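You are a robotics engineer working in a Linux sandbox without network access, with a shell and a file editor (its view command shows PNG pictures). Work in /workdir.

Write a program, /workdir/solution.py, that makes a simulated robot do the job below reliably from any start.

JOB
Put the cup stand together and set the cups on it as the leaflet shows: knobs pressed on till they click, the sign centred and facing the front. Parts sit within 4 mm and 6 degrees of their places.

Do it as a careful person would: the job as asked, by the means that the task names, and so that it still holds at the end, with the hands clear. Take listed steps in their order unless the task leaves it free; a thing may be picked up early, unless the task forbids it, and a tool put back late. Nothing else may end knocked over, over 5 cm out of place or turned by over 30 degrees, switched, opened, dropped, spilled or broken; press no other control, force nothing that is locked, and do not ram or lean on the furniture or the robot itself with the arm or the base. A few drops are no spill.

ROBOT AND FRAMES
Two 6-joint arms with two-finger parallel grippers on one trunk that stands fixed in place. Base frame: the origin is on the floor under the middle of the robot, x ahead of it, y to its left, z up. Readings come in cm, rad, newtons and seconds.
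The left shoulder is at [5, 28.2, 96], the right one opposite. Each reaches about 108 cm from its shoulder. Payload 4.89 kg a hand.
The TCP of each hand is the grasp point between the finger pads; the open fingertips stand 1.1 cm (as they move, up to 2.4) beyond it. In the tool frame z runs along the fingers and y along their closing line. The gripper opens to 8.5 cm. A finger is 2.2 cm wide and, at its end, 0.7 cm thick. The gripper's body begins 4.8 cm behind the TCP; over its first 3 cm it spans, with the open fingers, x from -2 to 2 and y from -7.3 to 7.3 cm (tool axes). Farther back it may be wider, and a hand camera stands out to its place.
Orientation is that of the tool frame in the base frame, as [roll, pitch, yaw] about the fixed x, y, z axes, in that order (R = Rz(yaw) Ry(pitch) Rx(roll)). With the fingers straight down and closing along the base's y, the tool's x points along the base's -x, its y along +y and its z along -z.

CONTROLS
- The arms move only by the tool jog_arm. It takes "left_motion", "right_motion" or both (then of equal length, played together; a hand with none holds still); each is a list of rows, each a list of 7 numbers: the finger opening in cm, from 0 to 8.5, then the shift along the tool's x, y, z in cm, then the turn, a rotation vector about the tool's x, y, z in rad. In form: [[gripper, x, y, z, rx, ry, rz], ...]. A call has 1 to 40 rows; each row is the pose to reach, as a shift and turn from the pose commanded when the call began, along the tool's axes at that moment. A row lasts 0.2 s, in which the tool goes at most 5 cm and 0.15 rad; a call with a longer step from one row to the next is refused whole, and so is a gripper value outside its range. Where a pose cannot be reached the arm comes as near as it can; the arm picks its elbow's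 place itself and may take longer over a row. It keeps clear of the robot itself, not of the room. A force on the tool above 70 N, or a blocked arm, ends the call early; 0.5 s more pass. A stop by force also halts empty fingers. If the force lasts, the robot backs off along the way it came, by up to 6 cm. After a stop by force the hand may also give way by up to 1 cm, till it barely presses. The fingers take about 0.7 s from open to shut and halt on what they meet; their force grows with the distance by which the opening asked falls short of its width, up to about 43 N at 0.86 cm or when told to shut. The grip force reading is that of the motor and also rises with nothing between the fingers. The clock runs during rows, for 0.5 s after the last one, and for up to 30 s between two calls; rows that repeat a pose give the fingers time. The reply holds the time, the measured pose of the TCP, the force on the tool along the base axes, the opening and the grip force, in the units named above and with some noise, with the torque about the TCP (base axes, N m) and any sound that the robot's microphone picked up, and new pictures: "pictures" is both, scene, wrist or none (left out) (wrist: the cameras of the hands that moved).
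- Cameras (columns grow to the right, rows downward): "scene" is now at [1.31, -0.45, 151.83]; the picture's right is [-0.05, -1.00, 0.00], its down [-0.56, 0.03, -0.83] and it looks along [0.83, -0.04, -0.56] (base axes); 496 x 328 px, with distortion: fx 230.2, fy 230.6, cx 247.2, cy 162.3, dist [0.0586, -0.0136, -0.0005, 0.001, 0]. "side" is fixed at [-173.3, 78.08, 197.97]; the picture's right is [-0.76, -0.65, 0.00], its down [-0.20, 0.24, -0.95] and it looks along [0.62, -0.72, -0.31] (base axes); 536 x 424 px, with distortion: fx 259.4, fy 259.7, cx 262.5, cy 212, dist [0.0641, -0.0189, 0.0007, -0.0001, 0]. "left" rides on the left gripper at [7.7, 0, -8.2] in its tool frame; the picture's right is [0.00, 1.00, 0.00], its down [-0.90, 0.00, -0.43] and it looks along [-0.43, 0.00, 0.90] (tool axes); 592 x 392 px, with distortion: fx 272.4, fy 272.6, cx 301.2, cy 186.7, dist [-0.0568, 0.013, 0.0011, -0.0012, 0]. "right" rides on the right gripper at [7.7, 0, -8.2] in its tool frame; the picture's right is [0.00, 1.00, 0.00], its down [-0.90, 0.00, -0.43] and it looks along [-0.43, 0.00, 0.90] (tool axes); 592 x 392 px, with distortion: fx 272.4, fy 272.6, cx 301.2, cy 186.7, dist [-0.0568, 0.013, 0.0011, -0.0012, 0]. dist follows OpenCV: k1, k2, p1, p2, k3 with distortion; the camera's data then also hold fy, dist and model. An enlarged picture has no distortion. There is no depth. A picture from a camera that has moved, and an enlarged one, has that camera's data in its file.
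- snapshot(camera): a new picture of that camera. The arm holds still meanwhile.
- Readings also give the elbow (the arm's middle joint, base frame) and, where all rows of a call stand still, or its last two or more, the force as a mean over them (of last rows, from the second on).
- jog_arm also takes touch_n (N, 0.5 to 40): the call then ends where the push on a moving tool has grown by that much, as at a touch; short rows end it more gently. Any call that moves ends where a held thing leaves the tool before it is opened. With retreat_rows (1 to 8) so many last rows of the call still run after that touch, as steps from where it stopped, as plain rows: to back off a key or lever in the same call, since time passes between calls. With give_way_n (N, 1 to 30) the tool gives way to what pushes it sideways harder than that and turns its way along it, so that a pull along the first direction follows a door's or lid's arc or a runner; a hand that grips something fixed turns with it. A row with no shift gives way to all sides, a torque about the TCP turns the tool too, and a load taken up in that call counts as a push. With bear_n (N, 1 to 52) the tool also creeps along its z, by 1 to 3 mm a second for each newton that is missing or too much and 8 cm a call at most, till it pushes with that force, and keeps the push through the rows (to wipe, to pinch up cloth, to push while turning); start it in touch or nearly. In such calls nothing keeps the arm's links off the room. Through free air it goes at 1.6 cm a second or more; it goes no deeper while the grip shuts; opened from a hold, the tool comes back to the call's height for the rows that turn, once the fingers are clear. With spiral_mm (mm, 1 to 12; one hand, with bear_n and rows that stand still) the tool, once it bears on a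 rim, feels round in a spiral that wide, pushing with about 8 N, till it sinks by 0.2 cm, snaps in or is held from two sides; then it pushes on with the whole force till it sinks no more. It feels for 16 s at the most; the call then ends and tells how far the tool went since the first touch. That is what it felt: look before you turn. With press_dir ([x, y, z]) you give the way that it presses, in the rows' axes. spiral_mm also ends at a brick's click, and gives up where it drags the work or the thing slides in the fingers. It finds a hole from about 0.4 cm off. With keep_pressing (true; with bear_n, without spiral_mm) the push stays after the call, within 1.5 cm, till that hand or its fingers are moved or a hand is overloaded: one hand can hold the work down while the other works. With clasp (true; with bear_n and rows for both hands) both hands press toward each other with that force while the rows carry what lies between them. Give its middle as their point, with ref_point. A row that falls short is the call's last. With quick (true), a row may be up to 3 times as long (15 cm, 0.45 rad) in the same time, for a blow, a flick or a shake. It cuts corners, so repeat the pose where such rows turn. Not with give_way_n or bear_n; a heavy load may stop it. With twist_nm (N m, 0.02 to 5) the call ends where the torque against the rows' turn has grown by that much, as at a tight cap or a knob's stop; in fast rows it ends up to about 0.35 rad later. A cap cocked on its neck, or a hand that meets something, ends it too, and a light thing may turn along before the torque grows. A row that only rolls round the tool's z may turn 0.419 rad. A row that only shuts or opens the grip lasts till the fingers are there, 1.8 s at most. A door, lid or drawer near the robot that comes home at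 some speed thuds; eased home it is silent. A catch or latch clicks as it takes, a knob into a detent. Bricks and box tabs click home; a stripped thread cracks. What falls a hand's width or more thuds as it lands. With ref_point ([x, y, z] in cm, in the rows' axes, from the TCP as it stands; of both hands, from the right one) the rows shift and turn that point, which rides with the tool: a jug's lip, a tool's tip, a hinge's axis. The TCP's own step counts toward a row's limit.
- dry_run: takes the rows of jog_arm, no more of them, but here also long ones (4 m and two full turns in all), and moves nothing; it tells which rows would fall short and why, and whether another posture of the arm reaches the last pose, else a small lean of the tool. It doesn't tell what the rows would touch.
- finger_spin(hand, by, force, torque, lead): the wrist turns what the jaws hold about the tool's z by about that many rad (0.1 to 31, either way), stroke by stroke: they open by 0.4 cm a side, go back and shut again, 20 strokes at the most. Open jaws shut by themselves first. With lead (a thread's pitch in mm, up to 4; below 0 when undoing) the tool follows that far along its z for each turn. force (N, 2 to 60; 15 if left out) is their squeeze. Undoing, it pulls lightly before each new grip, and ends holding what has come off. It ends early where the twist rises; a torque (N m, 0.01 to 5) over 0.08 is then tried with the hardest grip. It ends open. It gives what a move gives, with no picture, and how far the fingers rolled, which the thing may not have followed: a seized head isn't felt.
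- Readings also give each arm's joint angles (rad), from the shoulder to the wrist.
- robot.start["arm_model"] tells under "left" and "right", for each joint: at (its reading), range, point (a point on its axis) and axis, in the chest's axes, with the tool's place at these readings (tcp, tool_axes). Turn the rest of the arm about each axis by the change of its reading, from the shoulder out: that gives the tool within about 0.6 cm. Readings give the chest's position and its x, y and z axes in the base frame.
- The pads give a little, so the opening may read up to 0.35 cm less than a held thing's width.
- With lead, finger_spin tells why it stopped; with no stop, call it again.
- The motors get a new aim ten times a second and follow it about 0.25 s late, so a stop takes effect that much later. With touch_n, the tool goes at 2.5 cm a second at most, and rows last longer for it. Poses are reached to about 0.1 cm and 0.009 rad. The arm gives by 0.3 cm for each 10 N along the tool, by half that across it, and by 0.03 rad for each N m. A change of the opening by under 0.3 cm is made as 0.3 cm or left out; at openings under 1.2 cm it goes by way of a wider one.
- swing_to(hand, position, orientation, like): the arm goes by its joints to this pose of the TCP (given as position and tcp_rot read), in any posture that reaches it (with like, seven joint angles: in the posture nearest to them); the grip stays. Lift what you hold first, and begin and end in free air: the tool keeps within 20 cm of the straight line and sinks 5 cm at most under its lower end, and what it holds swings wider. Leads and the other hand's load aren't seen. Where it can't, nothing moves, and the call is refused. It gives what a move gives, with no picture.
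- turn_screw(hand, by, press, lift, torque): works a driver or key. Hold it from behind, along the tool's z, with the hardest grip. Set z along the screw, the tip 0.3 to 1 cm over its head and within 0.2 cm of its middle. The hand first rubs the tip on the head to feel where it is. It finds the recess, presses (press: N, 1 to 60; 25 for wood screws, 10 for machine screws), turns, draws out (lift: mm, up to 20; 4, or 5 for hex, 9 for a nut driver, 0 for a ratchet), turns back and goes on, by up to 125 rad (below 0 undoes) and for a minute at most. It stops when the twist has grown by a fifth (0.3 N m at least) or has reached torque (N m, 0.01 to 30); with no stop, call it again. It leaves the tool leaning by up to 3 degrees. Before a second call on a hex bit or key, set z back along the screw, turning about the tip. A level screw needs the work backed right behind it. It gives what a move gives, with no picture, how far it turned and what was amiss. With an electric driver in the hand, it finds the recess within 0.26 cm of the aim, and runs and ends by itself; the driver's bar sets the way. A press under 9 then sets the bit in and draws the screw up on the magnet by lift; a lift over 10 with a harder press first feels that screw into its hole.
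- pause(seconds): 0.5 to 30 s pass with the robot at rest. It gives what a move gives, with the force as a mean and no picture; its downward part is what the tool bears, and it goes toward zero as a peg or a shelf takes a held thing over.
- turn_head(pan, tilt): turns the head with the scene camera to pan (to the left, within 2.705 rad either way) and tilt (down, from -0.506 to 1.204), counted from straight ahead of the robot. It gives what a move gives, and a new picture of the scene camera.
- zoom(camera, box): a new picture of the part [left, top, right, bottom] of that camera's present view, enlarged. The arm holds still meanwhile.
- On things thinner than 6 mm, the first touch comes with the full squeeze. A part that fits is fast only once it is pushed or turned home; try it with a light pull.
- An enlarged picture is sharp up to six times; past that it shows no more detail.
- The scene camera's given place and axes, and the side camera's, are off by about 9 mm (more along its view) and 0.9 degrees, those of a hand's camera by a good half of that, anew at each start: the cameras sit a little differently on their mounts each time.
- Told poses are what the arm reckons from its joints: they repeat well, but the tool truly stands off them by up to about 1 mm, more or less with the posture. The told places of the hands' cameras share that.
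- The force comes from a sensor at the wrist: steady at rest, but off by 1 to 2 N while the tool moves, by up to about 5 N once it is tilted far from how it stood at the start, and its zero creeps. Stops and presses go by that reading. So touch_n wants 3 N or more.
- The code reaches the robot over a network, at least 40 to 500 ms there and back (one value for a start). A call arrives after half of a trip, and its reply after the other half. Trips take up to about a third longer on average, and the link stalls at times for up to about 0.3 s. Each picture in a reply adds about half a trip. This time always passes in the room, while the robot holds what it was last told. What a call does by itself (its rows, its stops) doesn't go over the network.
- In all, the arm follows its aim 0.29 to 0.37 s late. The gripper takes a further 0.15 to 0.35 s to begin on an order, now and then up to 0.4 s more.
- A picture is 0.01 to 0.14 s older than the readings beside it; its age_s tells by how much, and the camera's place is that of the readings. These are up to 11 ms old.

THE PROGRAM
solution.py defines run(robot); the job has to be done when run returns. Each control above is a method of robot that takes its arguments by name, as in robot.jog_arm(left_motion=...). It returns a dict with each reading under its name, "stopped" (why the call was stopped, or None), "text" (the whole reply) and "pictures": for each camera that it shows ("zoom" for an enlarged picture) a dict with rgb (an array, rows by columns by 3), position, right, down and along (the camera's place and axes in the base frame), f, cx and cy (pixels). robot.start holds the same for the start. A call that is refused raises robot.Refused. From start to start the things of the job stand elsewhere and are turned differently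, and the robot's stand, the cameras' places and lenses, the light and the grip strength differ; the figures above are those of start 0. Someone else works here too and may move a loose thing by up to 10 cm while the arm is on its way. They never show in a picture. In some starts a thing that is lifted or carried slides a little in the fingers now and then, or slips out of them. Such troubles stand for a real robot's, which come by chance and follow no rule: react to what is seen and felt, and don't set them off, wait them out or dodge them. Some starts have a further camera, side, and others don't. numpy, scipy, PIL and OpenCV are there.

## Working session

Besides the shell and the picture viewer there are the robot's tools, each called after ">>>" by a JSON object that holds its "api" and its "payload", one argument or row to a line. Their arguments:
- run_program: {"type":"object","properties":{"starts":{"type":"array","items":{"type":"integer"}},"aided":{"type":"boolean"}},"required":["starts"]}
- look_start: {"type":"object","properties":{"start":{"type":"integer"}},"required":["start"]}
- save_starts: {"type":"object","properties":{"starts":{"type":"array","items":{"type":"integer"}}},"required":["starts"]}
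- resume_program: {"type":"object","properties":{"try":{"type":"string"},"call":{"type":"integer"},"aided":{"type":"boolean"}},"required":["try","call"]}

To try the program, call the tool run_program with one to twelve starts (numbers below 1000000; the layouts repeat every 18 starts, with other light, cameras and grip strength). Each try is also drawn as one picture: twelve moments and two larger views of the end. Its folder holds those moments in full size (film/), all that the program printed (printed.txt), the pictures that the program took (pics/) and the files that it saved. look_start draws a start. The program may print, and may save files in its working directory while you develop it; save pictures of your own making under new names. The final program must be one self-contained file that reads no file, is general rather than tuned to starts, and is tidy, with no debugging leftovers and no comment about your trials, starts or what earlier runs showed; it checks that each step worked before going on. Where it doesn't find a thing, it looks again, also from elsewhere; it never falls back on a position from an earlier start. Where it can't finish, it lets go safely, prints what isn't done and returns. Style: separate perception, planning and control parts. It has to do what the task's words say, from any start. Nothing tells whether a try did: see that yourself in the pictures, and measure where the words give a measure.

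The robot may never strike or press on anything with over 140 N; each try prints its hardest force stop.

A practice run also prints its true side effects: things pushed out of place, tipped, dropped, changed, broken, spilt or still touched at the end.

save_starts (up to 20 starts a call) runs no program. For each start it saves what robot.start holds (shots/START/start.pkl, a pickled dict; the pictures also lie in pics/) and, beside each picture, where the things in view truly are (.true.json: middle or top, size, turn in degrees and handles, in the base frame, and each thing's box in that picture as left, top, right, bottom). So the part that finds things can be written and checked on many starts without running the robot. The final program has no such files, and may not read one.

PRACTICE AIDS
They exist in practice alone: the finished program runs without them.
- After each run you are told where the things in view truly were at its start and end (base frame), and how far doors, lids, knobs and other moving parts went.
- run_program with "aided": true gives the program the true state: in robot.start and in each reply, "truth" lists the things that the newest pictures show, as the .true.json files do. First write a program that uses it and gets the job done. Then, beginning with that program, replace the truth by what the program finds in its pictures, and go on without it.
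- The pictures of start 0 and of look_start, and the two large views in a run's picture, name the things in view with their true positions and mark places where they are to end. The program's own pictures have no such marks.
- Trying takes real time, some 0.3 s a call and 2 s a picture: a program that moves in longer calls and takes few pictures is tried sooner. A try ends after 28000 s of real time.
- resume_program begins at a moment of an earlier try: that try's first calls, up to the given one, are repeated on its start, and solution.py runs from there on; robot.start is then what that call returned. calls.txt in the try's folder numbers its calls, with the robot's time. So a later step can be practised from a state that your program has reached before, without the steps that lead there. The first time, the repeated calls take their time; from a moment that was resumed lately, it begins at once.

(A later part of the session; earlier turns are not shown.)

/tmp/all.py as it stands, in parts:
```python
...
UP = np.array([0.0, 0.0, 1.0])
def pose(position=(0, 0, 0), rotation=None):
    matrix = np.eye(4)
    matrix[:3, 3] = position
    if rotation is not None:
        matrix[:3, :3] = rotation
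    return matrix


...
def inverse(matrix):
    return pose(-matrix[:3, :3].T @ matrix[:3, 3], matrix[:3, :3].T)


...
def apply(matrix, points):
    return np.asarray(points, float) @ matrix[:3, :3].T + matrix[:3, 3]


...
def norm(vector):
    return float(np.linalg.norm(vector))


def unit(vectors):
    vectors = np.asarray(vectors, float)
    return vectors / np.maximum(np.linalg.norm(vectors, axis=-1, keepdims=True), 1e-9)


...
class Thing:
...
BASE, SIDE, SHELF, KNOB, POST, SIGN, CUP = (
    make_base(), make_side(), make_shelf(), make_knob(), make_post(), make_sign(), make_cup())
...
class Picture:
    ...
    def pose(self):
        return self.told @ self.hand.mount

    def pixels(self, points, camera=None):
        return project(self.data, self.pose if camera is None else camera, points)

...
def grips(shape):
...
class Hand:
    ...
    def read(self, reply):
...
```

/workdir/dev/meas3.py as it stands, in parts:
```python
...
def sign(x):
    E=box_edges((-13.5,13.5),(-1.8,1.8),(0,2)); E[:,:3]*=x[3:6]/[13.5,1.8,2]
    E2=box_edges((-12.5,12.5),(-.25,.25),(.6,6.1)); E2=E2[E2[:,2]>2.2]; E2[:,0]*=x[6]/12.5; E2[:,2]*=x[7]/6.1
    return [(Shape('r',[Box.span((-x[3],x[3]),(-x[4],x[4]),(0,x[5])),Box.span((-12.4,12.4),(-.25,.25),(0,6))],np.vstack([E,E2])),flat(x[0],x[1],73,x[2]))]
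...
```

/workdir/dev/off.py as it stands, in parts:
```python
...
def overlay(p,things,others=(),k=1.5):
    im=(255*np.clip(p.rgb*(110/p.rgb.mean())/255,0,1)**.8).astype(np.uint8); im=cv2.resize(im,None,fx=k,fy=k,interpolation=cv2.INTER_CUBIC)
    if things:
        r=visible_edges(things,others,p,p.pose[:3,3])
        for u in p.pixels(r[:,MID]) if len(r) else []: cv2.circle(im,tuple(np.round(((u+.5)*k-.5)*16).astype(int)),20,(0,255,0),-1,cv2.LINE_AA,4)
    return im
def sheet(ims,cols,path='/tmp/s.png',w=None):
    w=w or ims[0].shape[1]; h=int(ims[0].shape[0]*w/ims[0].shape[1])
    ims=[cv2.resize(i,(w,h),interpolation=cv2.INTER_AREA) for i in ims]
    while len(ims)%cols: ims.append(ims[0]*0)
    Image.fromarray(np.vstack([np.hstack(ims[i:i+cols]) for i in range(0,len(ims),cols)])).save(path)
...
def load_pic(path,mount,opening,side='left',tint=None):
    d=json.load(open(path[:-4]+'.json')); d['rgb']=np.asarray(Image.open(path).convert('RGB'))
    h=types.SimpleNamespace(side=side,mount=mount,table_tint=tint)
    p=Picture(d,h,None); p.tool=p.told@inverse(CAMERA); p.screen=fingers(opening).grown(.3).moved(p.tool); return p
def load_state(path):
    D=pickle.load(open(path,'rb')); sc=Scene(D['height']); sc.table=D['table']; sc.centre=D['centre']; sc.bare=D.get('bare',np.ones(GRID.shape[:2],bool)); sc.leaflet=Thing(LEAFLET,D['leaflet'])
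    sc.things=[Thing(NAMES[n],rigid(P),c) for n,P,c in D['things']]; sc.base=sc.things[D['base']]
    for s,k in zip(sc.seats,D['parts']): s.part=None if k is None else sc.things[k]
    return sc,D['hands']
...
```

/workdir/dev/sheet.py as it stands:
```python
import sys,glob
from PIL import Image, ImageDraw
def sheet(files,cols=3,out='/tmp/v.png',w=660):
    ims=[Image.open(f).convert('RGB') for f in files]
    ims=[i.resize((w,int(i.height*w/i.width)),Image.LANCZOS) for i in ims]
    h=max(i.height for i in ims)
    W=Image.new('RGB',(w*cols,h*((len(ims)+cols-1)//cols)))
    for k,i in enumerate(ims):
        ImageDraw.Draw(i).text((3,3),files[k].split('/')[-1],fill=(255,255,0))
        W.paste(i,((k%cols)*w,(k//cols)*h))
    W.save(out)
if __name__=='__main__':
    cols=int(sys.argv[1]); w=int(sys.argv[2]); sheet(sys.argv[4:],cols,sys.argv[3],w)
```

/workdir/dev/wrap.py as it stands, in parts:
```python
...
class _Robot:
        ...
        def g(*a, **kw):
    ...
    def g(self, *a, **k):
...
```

View /tmp/v.png

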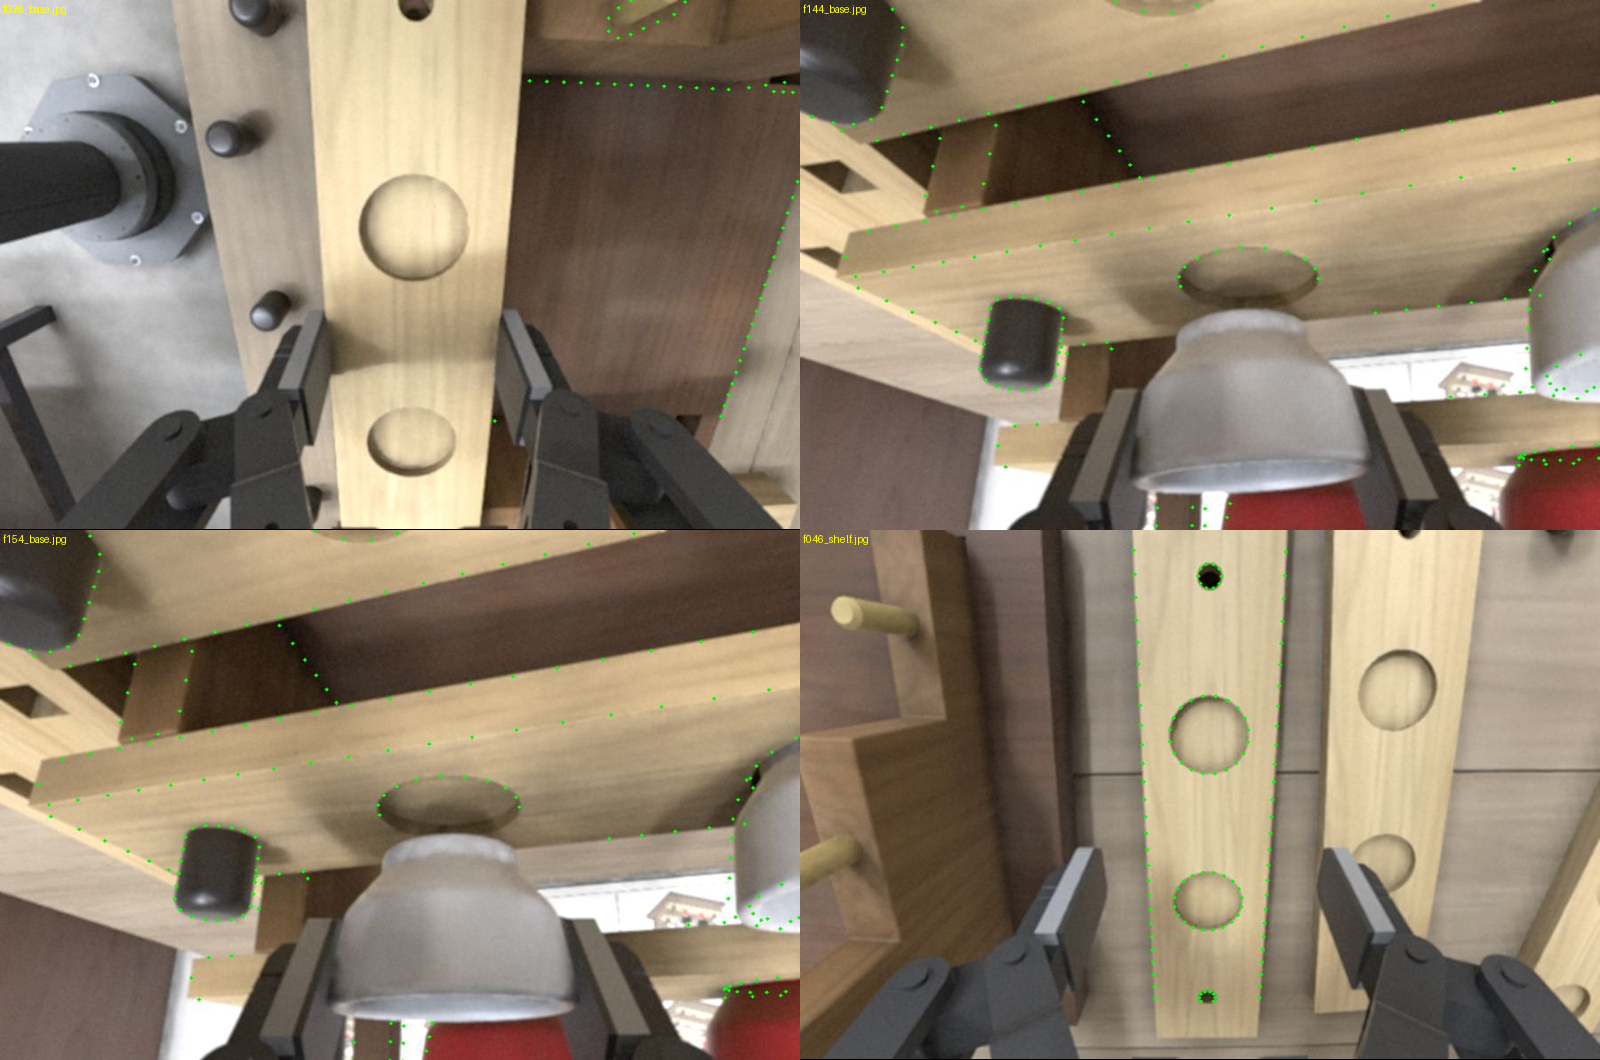

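```bash
cd /workdir/runs && for r in 016_start115 016_start119; do echo == $r; awk '/^FILL white cup/{p=1} /^FILL green cup/{p=0} p' $r/dev.log | grep -v "^LIFT\|^TAKE\|g6.7  ->" | cut -c1-170; done; grep -B12 "SETBACK the sign" 016_start121/dev.log | cut -c1-170
```

```text
== 016_start115
FILL white cup [-4.  -1.5  8.5]
BRING white cup right cost 1.0 grip [0.   0.   3.68] tilt 0.00 white cup [-4.  -1.5  8.5]
  f112_cup #404 sup 0.90/0.84 n 46 d [-0.11  0.02  0.    0.    0.    2.28] OK
 #406 t868 r n7 g6.7 {'touch_n': 5.0} -> [ 88.38 -40.75  76.54] op 6.73 F [-0.4, 0.8, 0.4]  
 #407 t870 r n1 g0.0  -> [ 88.38 -40.76  76.55] op 4.93 F [-0.6, 0.8, 0.7]  
 #408 t872 r n6 g0.0  -> [ 88.33 -40.72  79.55] op 4.93 F [-0.1, 1.5, -0.1]  
 #409 t879 r n30 g0.0  -> [77.03 -4.52 86.88] op 4.93 F [0.0, 1.2, -0.5]  
LINE_UP white cup [-4.  -1.5  8.5]
  f113_heldcup #410 sup 0.76/0.60 n 35 d [ 0.17 -0.06 -0.17  0.01 -0.12 -0.  ] OK
  f114_base #410 sup 0.92/0.89 n 95 d [ 0.06 -0.05  0.    0.    0.   -0.18] OK
 #411 t881 r n2 g0.0  -> [77.32 -4.41 86.65] op 4.93 F [0.3, 0.5, -0.4]  
  f115_heldcup #412 sup 0.82/0.68 n 35 d [-0.02 -0.04 -0.01  0.01  0.02 -0.  ] OK
  f116_base #412 sup 0.91/0.85 n 98 d [ 0.02 -0.    0.    0.    0.   -0.01] OK
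 #413 t883 r n1 g0.0  -> [77.22 -4.39 86.74] op 4.93 F [0.3, 0.9, -0.1]  
INSERT white cup [-4.  -1.5  8.5]
 #414 t884 r n3 g0.0 {'touch_n': 10.0} -> [77.31 -4.39 85.75] op 4.93 F [0.1, 0.8, -0.5]  
 #415 t886 r n8 g0.0 {'touch_n': 5.0} -> [77.35 -4.39 85.09] op 4.93 F [-0.1, -0.1, 0.2] stopped in row 8 (right hand): TOUCH 
CHECK_SEAT white cup [-4.  -1.5  8.5]
  f117_base #419 sup 0.82/0.74 n 265 d [-0.07  0.08  0.    0.    0.    0.03] OK
  f118_cup #419 sup 0.98/0.95 n 46 d [-0.05 -0.06  0.3  -0.01  0.74 -0.08] OK
  f119_base #421 sup 0.82/0.68 n 648 d [0.01 0.   0.   0.   0.   0.07] OK
  f120_cup #421 sup 0.85/0.80 n 92 d [ 0.1  -0.07  0.11 -0.31 -0.11 -0.01] OK
FILL white cup [ 4.  -1.5  8.5]
BRING white cup right cost 4.4 grip [-0.34  0.    3.61] tilt 0.45 white cup [ 4.  -1.5  8.5]
  f121_cup #423 sup 0.81/0.81 n 46 d [-0.11  0.04  0.    0.    0.   -7.76] OK
 #425 t906 r n6 g6.7 {'touch_n': 5.0} -> [102.95 -49.05  76.59] op 6.66 F [2.0, 0.0, 0.6]  
 #426 t908 r n1 g0.0  -> [102.94 -49.05  76.61] op 4.96 F [1.7, -0.2, 0.8]  
 #427 t910 r n6 g0.0  -> [102.96 -49.06  79.57] op 4.96 F [1.0, 0.2, 0.2]  
 #428 t918 r n31 g0.0  -> [ 76.85 -12.3   86.7 ] op 4.83 F [1.7, -0.7, 0.2]  
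LINE_UP white cup [ 4.  -1.5  8.5]
  f122_heldcup #429 sup 0.76/0.68 n 34 d [ 0.02  0.01 -0.03 -0.01 -0.02  0.01] OK
  f123_base #429 sup 0.71/0.56 n 138 d [ 0.06 -0.06  0.    0.    0.   -0.15] OK
 #430 t919 r n1 g0.0  -> [ 76.73 -12.48  86.82] op 4.83 F [1.2, 0.2, 0.5]  
INSERT white cup [ 4.  -1.5  8.5]
 #431 t921 r n3 g0.0 {'touch_n': 10.0} -> [ 76.76 -12.51  85.79] op 4.83 F [0.3, -0.9, -0.5]  
 #432 t923 r n7 g0.0 {'touch_n': 5.0} -> [ 76.75 -12.52  85.34] op 4.83 F [1.3, 0.6, 2.1] stopped in row 7 (right hand): TOUCH 
 #433 t924 r n5 g0.0 {'bear_n': 12} -> [ 76.9  -12.51  85.2 ] op 4.83 F [2.7, -0.4, 10.0]  
CHECK_SEAT white cup [ 4.  -1.5  8.5]
  f124_base #437 sup 0.74/0.70 n 300 d [-0.04  0.03  0.    0.    0.    0.02] OK
  f125_cup #437 sup 0.83/0.75 n 46 d [ 0.02 -0.06  0.25 -0.04 -0.05 -0.16] OK
== 016_start119
FILL white cup [-4.  -1.5  8.5]
BRING white cup right cost 0.8 grip [0.   0.   3.68] tilt 0.00 white cup [-4.  -1.5  8.5]
  f141_cup #401 sup 0.88/0.79 n 46 d [-0.1  -0.08  0.    0.    0.    1.55] OK
 #403 t826 r n7 g6.7 {'touch_n': 5.0} -> [ 81.3  -35.06  76.63] op 6.72 F [-0.4, -0.2, -0.2]  
 #404 t828 r n1 g0.0  -> [ 81.29 -35.06  76.65] op 4.96 F [-0.5, -0.3, 0.2]  
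 #405 t830 r n6 g0.0  -> [ 81.22 -35.05  79.67] op 4.96 F [-0.5, 0.3, -0.6]  
 #406 t836 r n24 g0.0  -> [76.74  2.34 86.91] op 4.96 F [-0.9, 0.0, -0.3]  
LINE_UP white cup [-4.  -1.5  8.5]
  f142_heldcup #407 sup 0.78/0.60 n 35 d [ -0.04  -0.03   0.25  -0.01 -13.43  -0.01] OK
  f143_base #407 sup 0.86/0.58 n 103 d [ 0.08 -0.04  0.    0.    0.   -0.09] OK
 #408 t843 r n28 g0.0  -> [77.08  2.35 86.99] op 4.96 F [-0.5, -0.4, -1.5]  
  f144_heldcup #409 sup 0.71/0.50 n 35 d [ 0.02 -0.02  0.01  0.   -0.02  0.  ] OK
  f145_base #409 sup 0.92/0.71 n 76 d [ 0.01 -0.05  0.    0.    0.    0.03] OK
 #410 t845 r n1 g0.0  -> [77.08  2.35 87.09] op 4.96 F [0.2, -0.1, -1.4]  
INSERT white cup [-4.  -1.5  8.5]
 #411 t846 r n3 g0.0 {'touch_n': 10.0} -> [77.1   2.35 86.19] op 4.96 F [-0.5, -0.5, -1.3]  
 #412 t849 r n8 g0.0 {'touch_n': 5.0} -> [77.07  2.39 85.33] op 4.96 F [-0.3, -0.5, -0.4] stopped in row 8 (right hand): TOUCH 
CHECK_SEAT white cup [-4.  -1.5  8.5]
  f146_base #416 sup 0.68/0.52 n 289 d [-0.08  0.1   0.    0.    0.    0.17] OK
  f147_cup #416 sup 0.68/0.58 n 46 d [-0.17  0.02  0.26  0.12  0.35  0.04] OK
  f148_base #418 sup 0.71/0.60 n 676 d [ 0.   -0.    0.    0.    0.    0.01] OK
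  f149_cup #418 sup 0.62/0.45 n 92 d [-0.15  0.07  0.23  0.86  0.7  -0.  ] OK
FILL white cup [ 4.  -1.5  8.5]
BRING white cup right cost 3.9 grip [-0.23  0.    3.65] tilt 0.30 white cup [ 4.  -1.5  8.5]
  f150_cup #420 sup 0.76/0.77 n 46 d [-0.32 -0.    0.    0.    0.   -1.57] OK
 #422 t867 r n6 g6.7 {'touch_n': 5.0} -> [101.17 -32.98  76.66] op 6.72 F [-1.2, 0.5, 2.0]  
 #423 t869 r n1 g0.0  -> [101.17 -32.97  76.63] op 4.87 F [-2.0, 0.7, 1.2]  
 #424 t870 r n6 g0.0  -> [101.17 -32.99  79.6 ] op 4.87 F [-0.8, -0.1, 0.7]  
 #425 t878 r n31 g0.0  -> [76.07 -5.68 86.84] op 4.87 F [-1.4, 0.5, 1.2]  
LINE_UP white cup [ 4.  -1.5  8.5]
  f151_heldcup #426 sup 0.73/0.65 n 36 d [-0.04 -0.02 -0.04  0.01 -0.04 -0.01] OK
  f152_base #426 sup 0.69/0.53 n 144 d [ 0.09 -0.02  0.    0.    0.   -0.15] OK
 #427 t879 r n1 g0.0  -> [75.95 -5.65 86.73] op 4.87 F [-0.6, 0.3, 1.2]  
INSERT white cup [ 4.  -1.5  8.5]
 #428 t881 r n3 g0.0 {'touch_n': 10.0} -> [76.05 -5.73 85.86] op 4.87 F [-1.2, 0.8, 1.0]  
 #429 t883 r n8 g0.0 {'touch_n': 5.0} -> [76.   -5.7  85.13] op 4.87 F [-1.0, 1.0, 2.6] stopped in row 8 (right hand): TOUCH 
CHECK_SEAT white cup [ 4.  -1.5  8.5]
  f153_base #433 sup 0.68/0.61 n 363 d [-0.05  0.03  0.    0.    0.    0.08] OK
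  f154_cup #433 sup 0.93/0.89 n 46 d [-0.2   0.    0.32  0.18  0.52  0.1 ] OK
  f155_base #435 sup 0.70/0.63 n 879 d [-0.03 -0.02  0.    0.    0.    0.16] OK
  f156_cup #435 sup 0.86/0.80 n 92 d [-0.1  -0.06  0.18 -0.19  0.12  0.15] OK
 #322 t703 r n3 g0.0 {'touch_n': 10.0} -> [80.62  7.91 96.96] op 0.48 F [0.9, 0.4, 0.8]  
 #323 t707 r n20 g0.0 {'touch_n': 5.0} -> [80.63  7.93 94.38] op 0.48 F [-0.2, 0.3, 4.2]  
 #324 t709 r n1 g2.2  -> [80.63  7.93 94.38] op 2.19 F [0.0, 0.4, 0.5]  
 #325 t711 r n5 g2.2  -> [80.63  7.87 98.49] op 2.19 F [0.4, 0.2, -0.1]  
CHECK_SEAT sign [ 0.    9.7  17.15]
 #326 t713 r n6 g2.2  -> [ 76.23   6.81 110.02] op 2.19 F [0.2, 0.2, 0.0]  
 #328 t716 r n12 g2.2  -> [ 77.63   3.15 111.78] op 2.19 F [0.2, 0.5, 0.1]  
  f087_base #329 sup 0.95/0.94 n 726 d [0.05 0.03 0.   0.   0.   0.1 ] OK
  f088_sign #329 sup 0.99/0.96 n 146 d [0.39 0.06 0.03 0.7  0.17 0.1 ] OK
 #330 t722 r n23 g2.2  -> [ 72.73   9.49 110.85] op 2.19 F [-0.1, 0.2, 0.2]  
  f089_base #331 sup 0.92/0.90 n 1247 d [0.02 0.   0.   0.   0.   0.01] OK
  f090_sign #331 sup 0.92/0.81 n 223 d [0.39 0.04 0.02 0.41 0.05 0.03] OK
SETBACK the sign is not seen to sit well
```

```bash
cd /workdir/runs && for r in 016_start114 016_start115 016_start118 016_start119 016_start121 016_start122 016_start124; do echo == $r; awk '/^LINE_UP (red|white|green)/{c=$2; n=0} /heldcup/{ if(n++==0) print c, $0 }' $r/dev.log | sed 's/  */ /g' | cut -c1-110; done; python ../dev/sheet.py 3 640 /tmp/v.png 016_start115/f113_heldcup.jpg 016_start115/f122_heldcup.jpg 016_start119/f142_heldcup.jpg 016_start115/f125_cup.jpg 016_start119/f149_cup.jpg 016_start119/f156_cup.jpg
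```

```text
== 016_start114
red f097_heldcup #371 sup 0.97/0.91 n 36 d [ 0.11 0.03 -0.18 -0.05 0.54 0. ] OK
red f102_heldcup #387 sup 0.98/0.96 n 35 d [ 0.11 0. -0.03 -0.01 -3.72 -0. ] OK
white f109_heldcup #404 sup 0.93/0.87 n 37 d [ 0.24 0.01 -0.3 0. 0.46 0. ] OK
white f116_heldcup #422 sup 0.83/0.65 n 35 d [-0.02 0.01 -0.02 0.01 0.07 -0. ] OK
green f123_heldcup #439 sup 0.95/0.88 n 36 d [ 0.06 0.01 -0. -0.02 -0.09 0. ] OK
green f128_heldcup #454 sup 1.00/0.99 n 35 d [-0.02 0.01 -0.08 -0.02 -0.07 0. ] OK
== 016_start115
red f103_heldcup #380 sup 0.63/0.41 n 35 d [-0.01 -0.03 -0.02 0.02 -0.03 0. ] OK
red f108_heldcup #395 sup 0.75/0.54 n 35 d [-0.02 -0.05 -0. 0.03 0.04 -0.02] OK
white f113_heldcup #410 sup 0.76/0.60 n 35 d [ 0.17 -0.06 -0.17 0.01 -0.12 -0. ] OK
white f122_heldcup #429 sup 0.76/0.68 n 34 d [ 0.02 0.01 -0.03 -0.01 -0.02 0.01] OK
green f127_heldcup #445 sup 0.89/0.77 n 34 d [ 0.02 -0.04 -0.05 0.05 -0.49 0. ] OK
green f132_heldcup #460 sup 0.90/0.80 n 35 d [ 0.13 -0.05 -0.03 0. -0.12 0. ] OK
== 016_start118
red f114_heldcup #407 sup 0.87/0.73 n 30 d [ 0.03 -0.01 -0.01 0.02 -0.03 0. ] OK
red f119_heldcup #422 sup 0.97/0.92 n 34 d [ 0.03 -0.01 -0.02 -0.01 -0.01 0. ] OK
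white f124_heldcup #437 sup 0.94/0.89 n 29 d [ 0.14 -0.01 -0.19 0.01 0.46 0. ] OK
white f129_heldcup #453 sup 0.92/0.89 n 32 d [ 0. 0. -0.02 -0.01 -0.04 0.01] OK
green f134_heldcup #468 sup 0.93/0.87 n 31 d [ 0. -0.02 -0.02 -0.02 -0. -0. ] OK
green f141_heldcup #485 sup 0.92/0.84 n 31 d [ 0.02 -0.01 -0.02 -0. -0.02 -0. ] OK
== 016_start119
red f132_heldcup #377 sup 0.80/0.68 n 34 d [ 0. -0.04 -0.01 0.03 -0.03 -0.01] OK
red f137_heldcup #392 sup 0.77/0.61 n 34 d [ 0.01 -0.06 -0. -0. -0.01 -0. ] OK
white f142_heldcup #407 sup 0.78/0.60 n 35 d [ -0.04 -0.03 0.25 -0.01 -13.43 -0.01] OK
white f151_heldcup #426 sup 0.73/0.65 n 36 d [-0.04 -0.02 -0.04 0.01 -0.04 -0.01] OK
green f158_heldcup #443 sup 0.79/0.63 n 34 d [ 0.12 -0.05 -0.11 0.04 -0.45 -0. ] OK
green f165_heldcup #460 sup 0.86/0.72 n 34 d [ 0.14 -0.05 -0.01 0.03 -1.53 0. ] OK
== 016_start121
red f107_heldcup #370 sup 0.99/0.96 n 36 d [ 0.01 0. -0.04 -0. -0.1 -0. ] OK
red f112_heldcup #385 sup 0.93/0.77 n 35 d [ 0.04 0.01 0.01 -0.01 0.04 0. ] OK
white f117_heldcup #400 sup 0.92/0.87 n 32 d [ 0.04 0. -0.02 0.02 -0.09 -0. ] OK
white f122_heldcup #415 sup 0.92/0.81 n 36 d [ 0.17 -0.03 -0.25 0.01 1.08 -0.03] OK
green f129_heldcup #433 sup 0.98/0.94 n 32 d [ 0.06 0. 0.01 0. -0.04 -0. ] OK
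green f134_heldcup #448 sup 0.98/0.95 n 36 d [ 0.04 0. 0.02 -0.02 0.02 -0. ] OK
== 016_start122
red f100_heldcup #370 sup 0.91/0.80 n 37 d [ 0.05 0. 0.04 0.01 0.1 -0. ] OK
red f105_heldcup #385 sup 0.86/0.73 n 37 d [ 0.04 -0.01 0.04 0.03 0.04 -0.01] OK
white f110_heldcup #400 sup 0.76/0.61 n 33 d [ 0.08 0.02 -0.39 -0.06 0.34 0. ] OK
white f119_heldcup #420 sup 0.90/0.84 n 36 d [ 0.17 -0.01 -0.14 -0.03 0.34 0.01] OK
green f126_heldcup #438 sup 0.90/0.82 n 33 d [ 0.08 0.03 -0.18 -0.03 0.09 0. ] OK
green f131_heldcup #454 sup 0.90/0.78 n 34 d [ 0.25 0.04 -0.33 -0.05 -0.24 0. ] OK
== 016_start124
red f120_heldcup #401 sup 0.86/0.70 n 34 d [ 0.2 -0.02 -0.3 0.04 0.94 -0. ] OK
red f127_heldcup #419 sup 0.92/0.76 n 36 d [-0. -0. -0.05 0.02 -0.02 -0. ] OK
white f132_heldcup #434 sup 0.94/0.87 n 35 d [ 0.26 -0.03 -0.2 0.03 2.34 0.01] OK
white f141_heldcup #455 sup 0.72/0.63 n 36 d [ 0.15 -0.02 -0.34 0.03 0.05 -0.04] OK
white f153_heldcup #483 sup 0.74/0.65 n 36 d [ 0. 0.01 -0.04 0.02 -0.11 -0.02] OK
green f160_heldcup #500 sup 0.88/0.77 n 35 d [ 0.03 0. -0.01 -0.02 -0.05 -0. ] OK
green f165_heldcup #515 sup 0.94/0.85 n 35 d [ 0.03 -0.02 -0.01 -0.01 -0.04 0. ] OK
```

View /tmp/v.png

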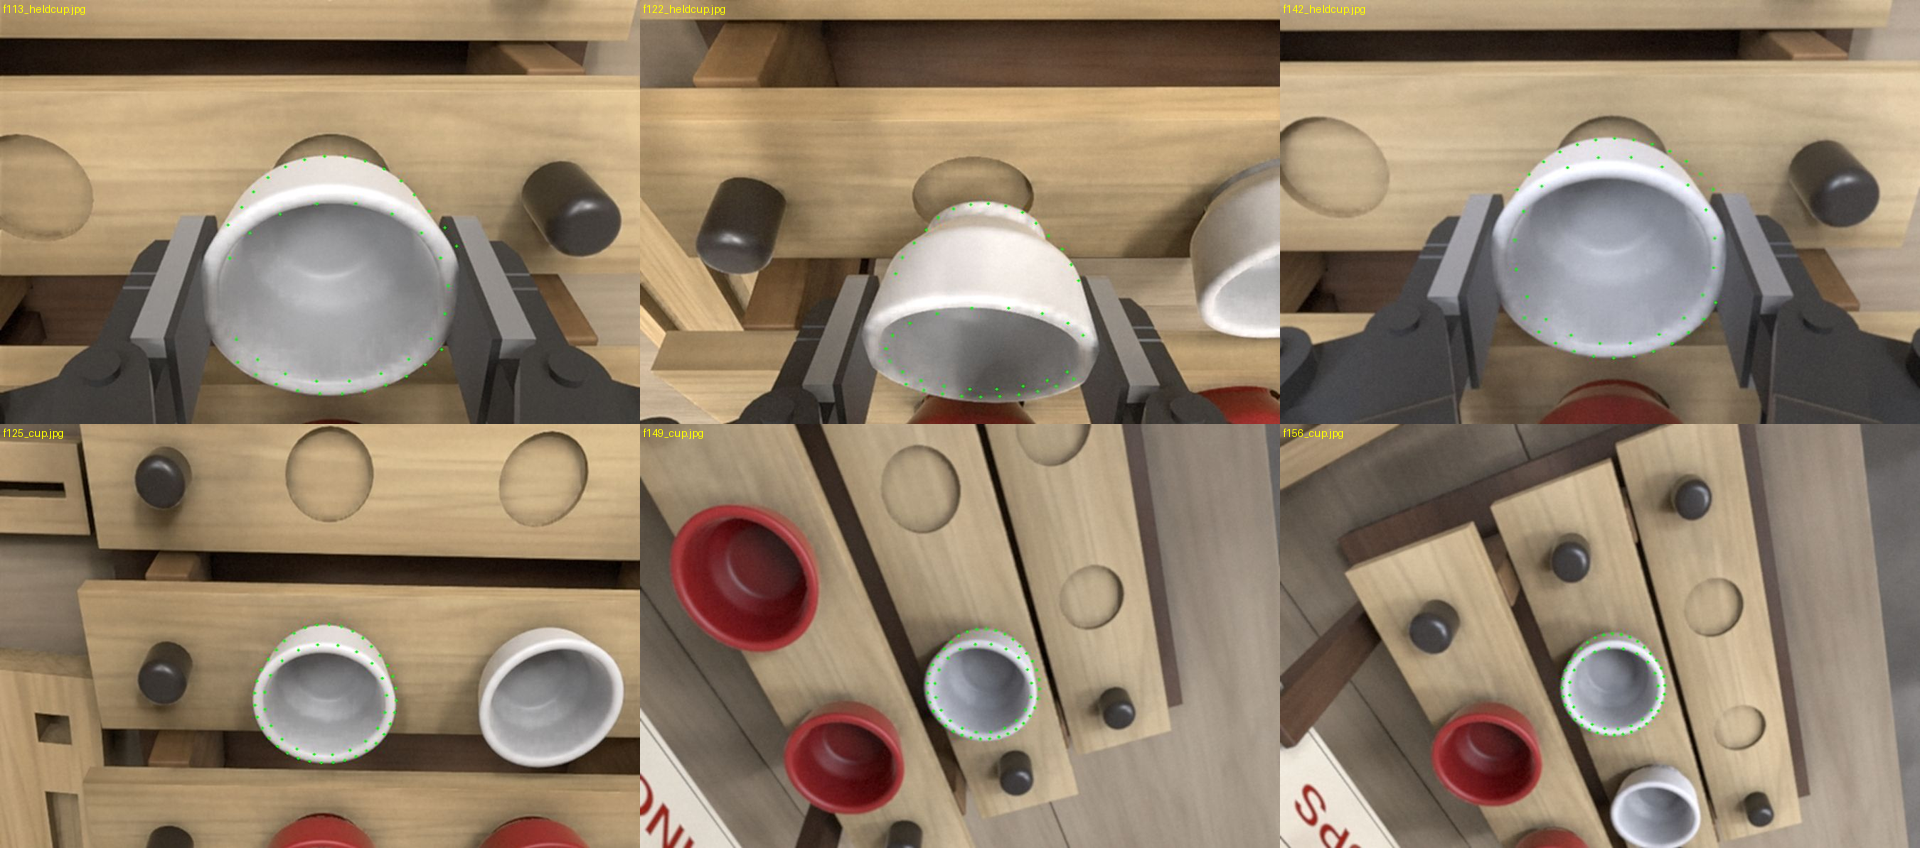

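```bash
cd /workdir/runs && head -8 016_start115/calls.txt | cut -c1-150; ls 016_start115/pics | sed -n '1,14p' | tr '\n' ' '; ls 016_start115/pics | tail -12 | tr '\n' ' '; sed -n '408,412p;428,431p' 016_start115/calls.txt | cut -c1-150; cat 016_start115/pics/$(ls 016_start115/pics | grep json | tail -3 | head -1)
```

```text
1 1.2 s jog_arm
2 3.6 s jog_arm
3 3.8 s snapshot
4 6.4 s jog_arm
5 6.6 s snapshot
6 9.7 s jog_arm
7 10.9 s jog_arm
8 13.5 s jog_arm
000_left.json 000_left.png 000_right.json 000_right.png 000_scene.json 000_scene.png 000_side.json 000_side.png 003_left.json 003_left.png 006_left.json 006_left.png 011_right.json 011_right.png 511_zoom.json 511_zoom.png 518_zoom.json 518_zoom.png 521_left.json 521_left.png 523_left.json 523_left.png 526_right.json 526_right.png 528_right.json 528_right.png 408 871.8 s jog_arm
409 879.0 s jog_arm
410 879.2 s zoom
411 881.0 s jog_arm
412 881.1 s zoom
428 917.5 s jog_arm
429 917.6 s zoom
430 919.2 s jog_arm
431 920.6 s jog_arm
{"position": [52.91, 8.94, 120.37], "right": [-0.0017, 1.0, -0.0016], "down": [0.796, 0.0023, 0.6052], "along": [0.6052, -0.0002, -0.796], "f": 272.4, "cx": 301.2, "cy": 186.7, "fy": 272.6, "dist": [-0.0568, 0.013, 0.0011, -0.0012, 0], "model": "radial", "age_s": 0.053}
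```

```bash
cd /workdir/dev && cat >> off.py <<'EOF'
import re,functools
@functools.cache
def pic_files(run):
    calls=[int(l.split()[0]) for l in open(f'/workdir/runs/{run}/calls.txt') if l.split()[-1] in('zoom','snapshot')]
    fs=[f for f in sorted(glob.glob(f'/workdir/runs/{run}/pics/*.png'),key=lambda f:int(f.split('/')[-1].split('_')[0])) if '/000_' not in f]
    return dict(zip(calls,fs))
def state_before(run,call):
    fs=[f for f in glob.glob(f'/workdir/runs/{run}/state_*.pkl') if int(f.split('_')[-1][:-4])<=call]
    return load_state(max(fs,key=lambda f:int(f.split('_')[-1][:-4])))
def pic_at(run,call):
    """the picture of that call, with the hand that moved last"""
    for l in open(f'/workdir/runs/{run}/dev.log'):
        m=re.match(r' #(\d+) t\d+ (.) n.* op ([\d.]+)',l)
        if m and int(m.group(1))<call: s,op=m.group(2),float(m.group(3))
    sc,hands=state_before(run,max(call,70)); k=int(s=='r')
    p=load_pic(pic_files(run)[call],hands[k][0],op,['left','right'][k],hands[k][1]); p.opening=op; return p
def held_cases(shape,runs):
    out=[]
    for run in runs:
        first=False
        for l in open(f'/workdir/runs/{run}/dev.log'):
            m=re.match(r'BRING (.*?) (left|right) cost \S+ grip \[(.*?)\] tilt (\S+)',l)
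            if m:
                name=m.group(1); pos=np.array(m.group(3).split(),float); first=name.endswith(shape.name)
                if first: g=min(grips(shape),key=lambda g:norm(g.pose[:3,3]-pos)+abs(math.acos(min(1,-g.pose[2,2]))-float(m.group(4)))); tilt=float(m.group(4))*np.sign(g.pose[0,2]+1e-9)
            m=re.match(r'  f\d+_held\w+ #(\d+)',l)
            if m and first: out.append((run,int(m.group(1)),name,g,tilt)); first=False
    return out
RUNS16=[f'016_start{k}' for k in (114,115,118,119,121,122,124)]
EOF
cat > /tmp/c1.py <<'EOF'
exec(open('/workdir/dev/off.py').read())
C=held_cases(CUP,RUNS16)
for c in C: print(c[0][-3:],c[1],c[2],c[4],end=' | ')
ims=[]
for c in [c for c in C if c[4]>.55][:6]:
    p=pic_at(c[0],c[1]); t=Thing(CUP,p.tool@inverse(c[3].pose)); im=overlay(p,[t],k=900/p.size[0]); ims.append(im)
sheet(ims,3,w=660)
EOF
python /tmp/c1.py
```

```text
114 371 red cup 0.0 | 114 387 red cup 0.0 | 114 404 white cup 0.0 | 114 422 white cup 0.45 | 114 439 green cup 0.0 | 114 454 green cup 0.0 | 115 380 red cup 0.0 | 115 395 red cup 0.45 | 115 410 white cup 0.0 | 115 429 white cup 0.45 | 115 445 green cup 0.0 | 115 460 green cup 0.0 | 118 407 red cup 0.0 | 118 422 red cup 0.15 | 118 437 white cup 0.0 | 118 453 white cup 0.6 | 118 468 green cup 0.0 | 118 485 green cup 0.0 | 119 377 red cup 0.15 | 119 392 red cup 0.0 | 119 407 white cup 0.0 | 119 426 white cup 0.3 | 119 443 green cup 0.0 | 119 460 green cup 0.0 | 121 370 red cup 0.0 | 121 385 red cup 0.3 | 121 400 white cup 0.0 | 121 415 white cup 0.75 | 121 433 green cup 0.0 | 121 448 green cup 0.0 | 122 370 red cup 0.3 | 122 385 red cup 0.3 | 122 400 white cup 0.0 | 122 420 white cup 0.15 | 122 438 green cup 0.0 | 122 454 green cup 0.0 | 124 401 red cup 0.0 | 124 419 red cup 0.15 | 124 434 white cup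 -0.15 | 124 455 white cup 0.75 | 124 483 white cup 0.75 | 124 500 green cup 0.0 | 124 515 green cup 0.0 | 
```

View /tmp/s.png

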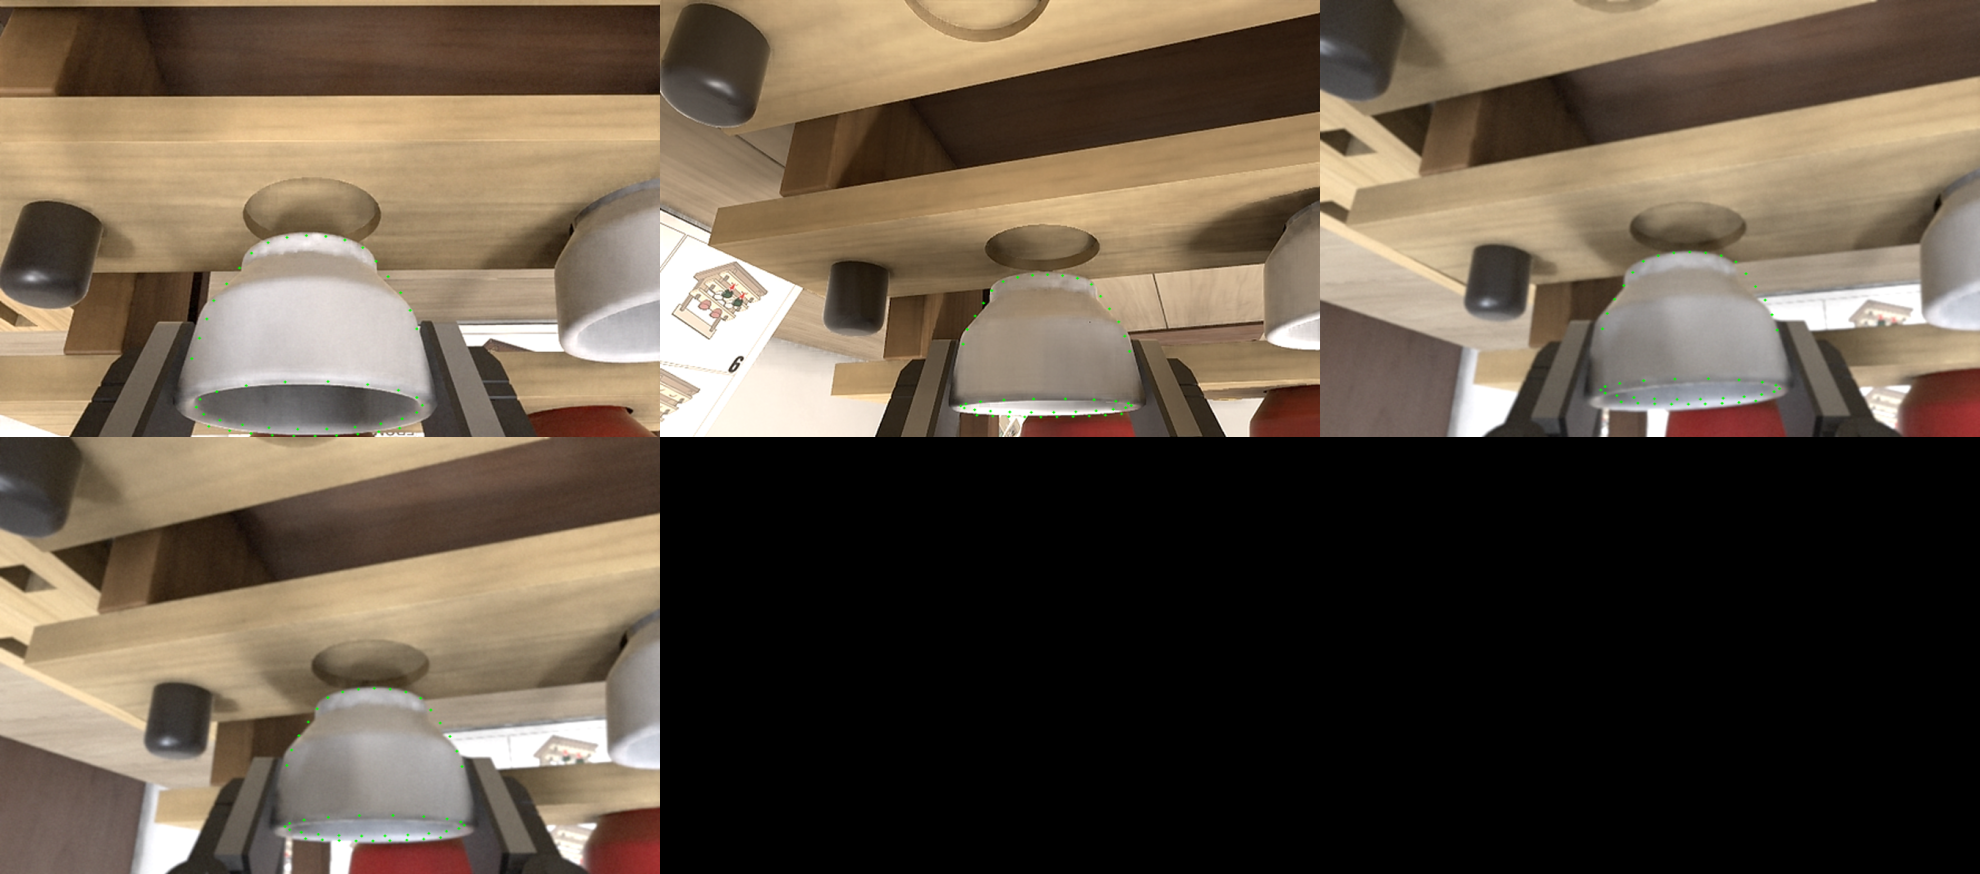

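```bash
cd /workdir/dev && cat > /tmp/c2.py <<'EOF'
exec(open('/workdir/dev/off.py').read())
C=held_cases(CUP,RUNS16)
ims=[]
for c in [c for c in C if (c[0][-3:],c[1]) in (('118',453),('121',415))]:
    p=pic_at(c[0],c[1]); P=p.tool@inverse(c[3].pose)
    eye=apply(inverse(P),p.pose[:3,3]); print(eye); u=unit(np.cross(eye,UP))
    r,z=np.meshgrid(np.arange(-3,3,1/160),np.arange(3.8,-.6,-1/160))
    pts=r[...,None]*u+z[...,None]*UP
    px=p.pixels(apply(P,pts.reshape(-1,3))).reshape(r.shape+(2,)).astype(np.float32)
    im=cv2.remap(np.clip(p.rgb*130/p.rgb.mean(),0,255).astype(np.uint8),px,None,cv2.INTER_CUBIC)
    for v in np.arange(-2.5,2.6,.5): cv2.line(im,(int((v+3)*160),0),(int((v+3)*160),2000),(0,255,255) if v%1==0 else (0,128,255),1)
    for v in np.arange(0,3.6,.5): cv2.line(im,(0,int((3.8-v)*160)),(2000,int((3.8-v)*160)),(0,255,255) if v%1==0 else (0,128,255),1)
    ims.append(im)
sheet(ims,2)
EOF
python /tmp/c2.py
```

```text
[-10.06   0.27   5.1 ]
[-12.01  -0.51   3.99]
```

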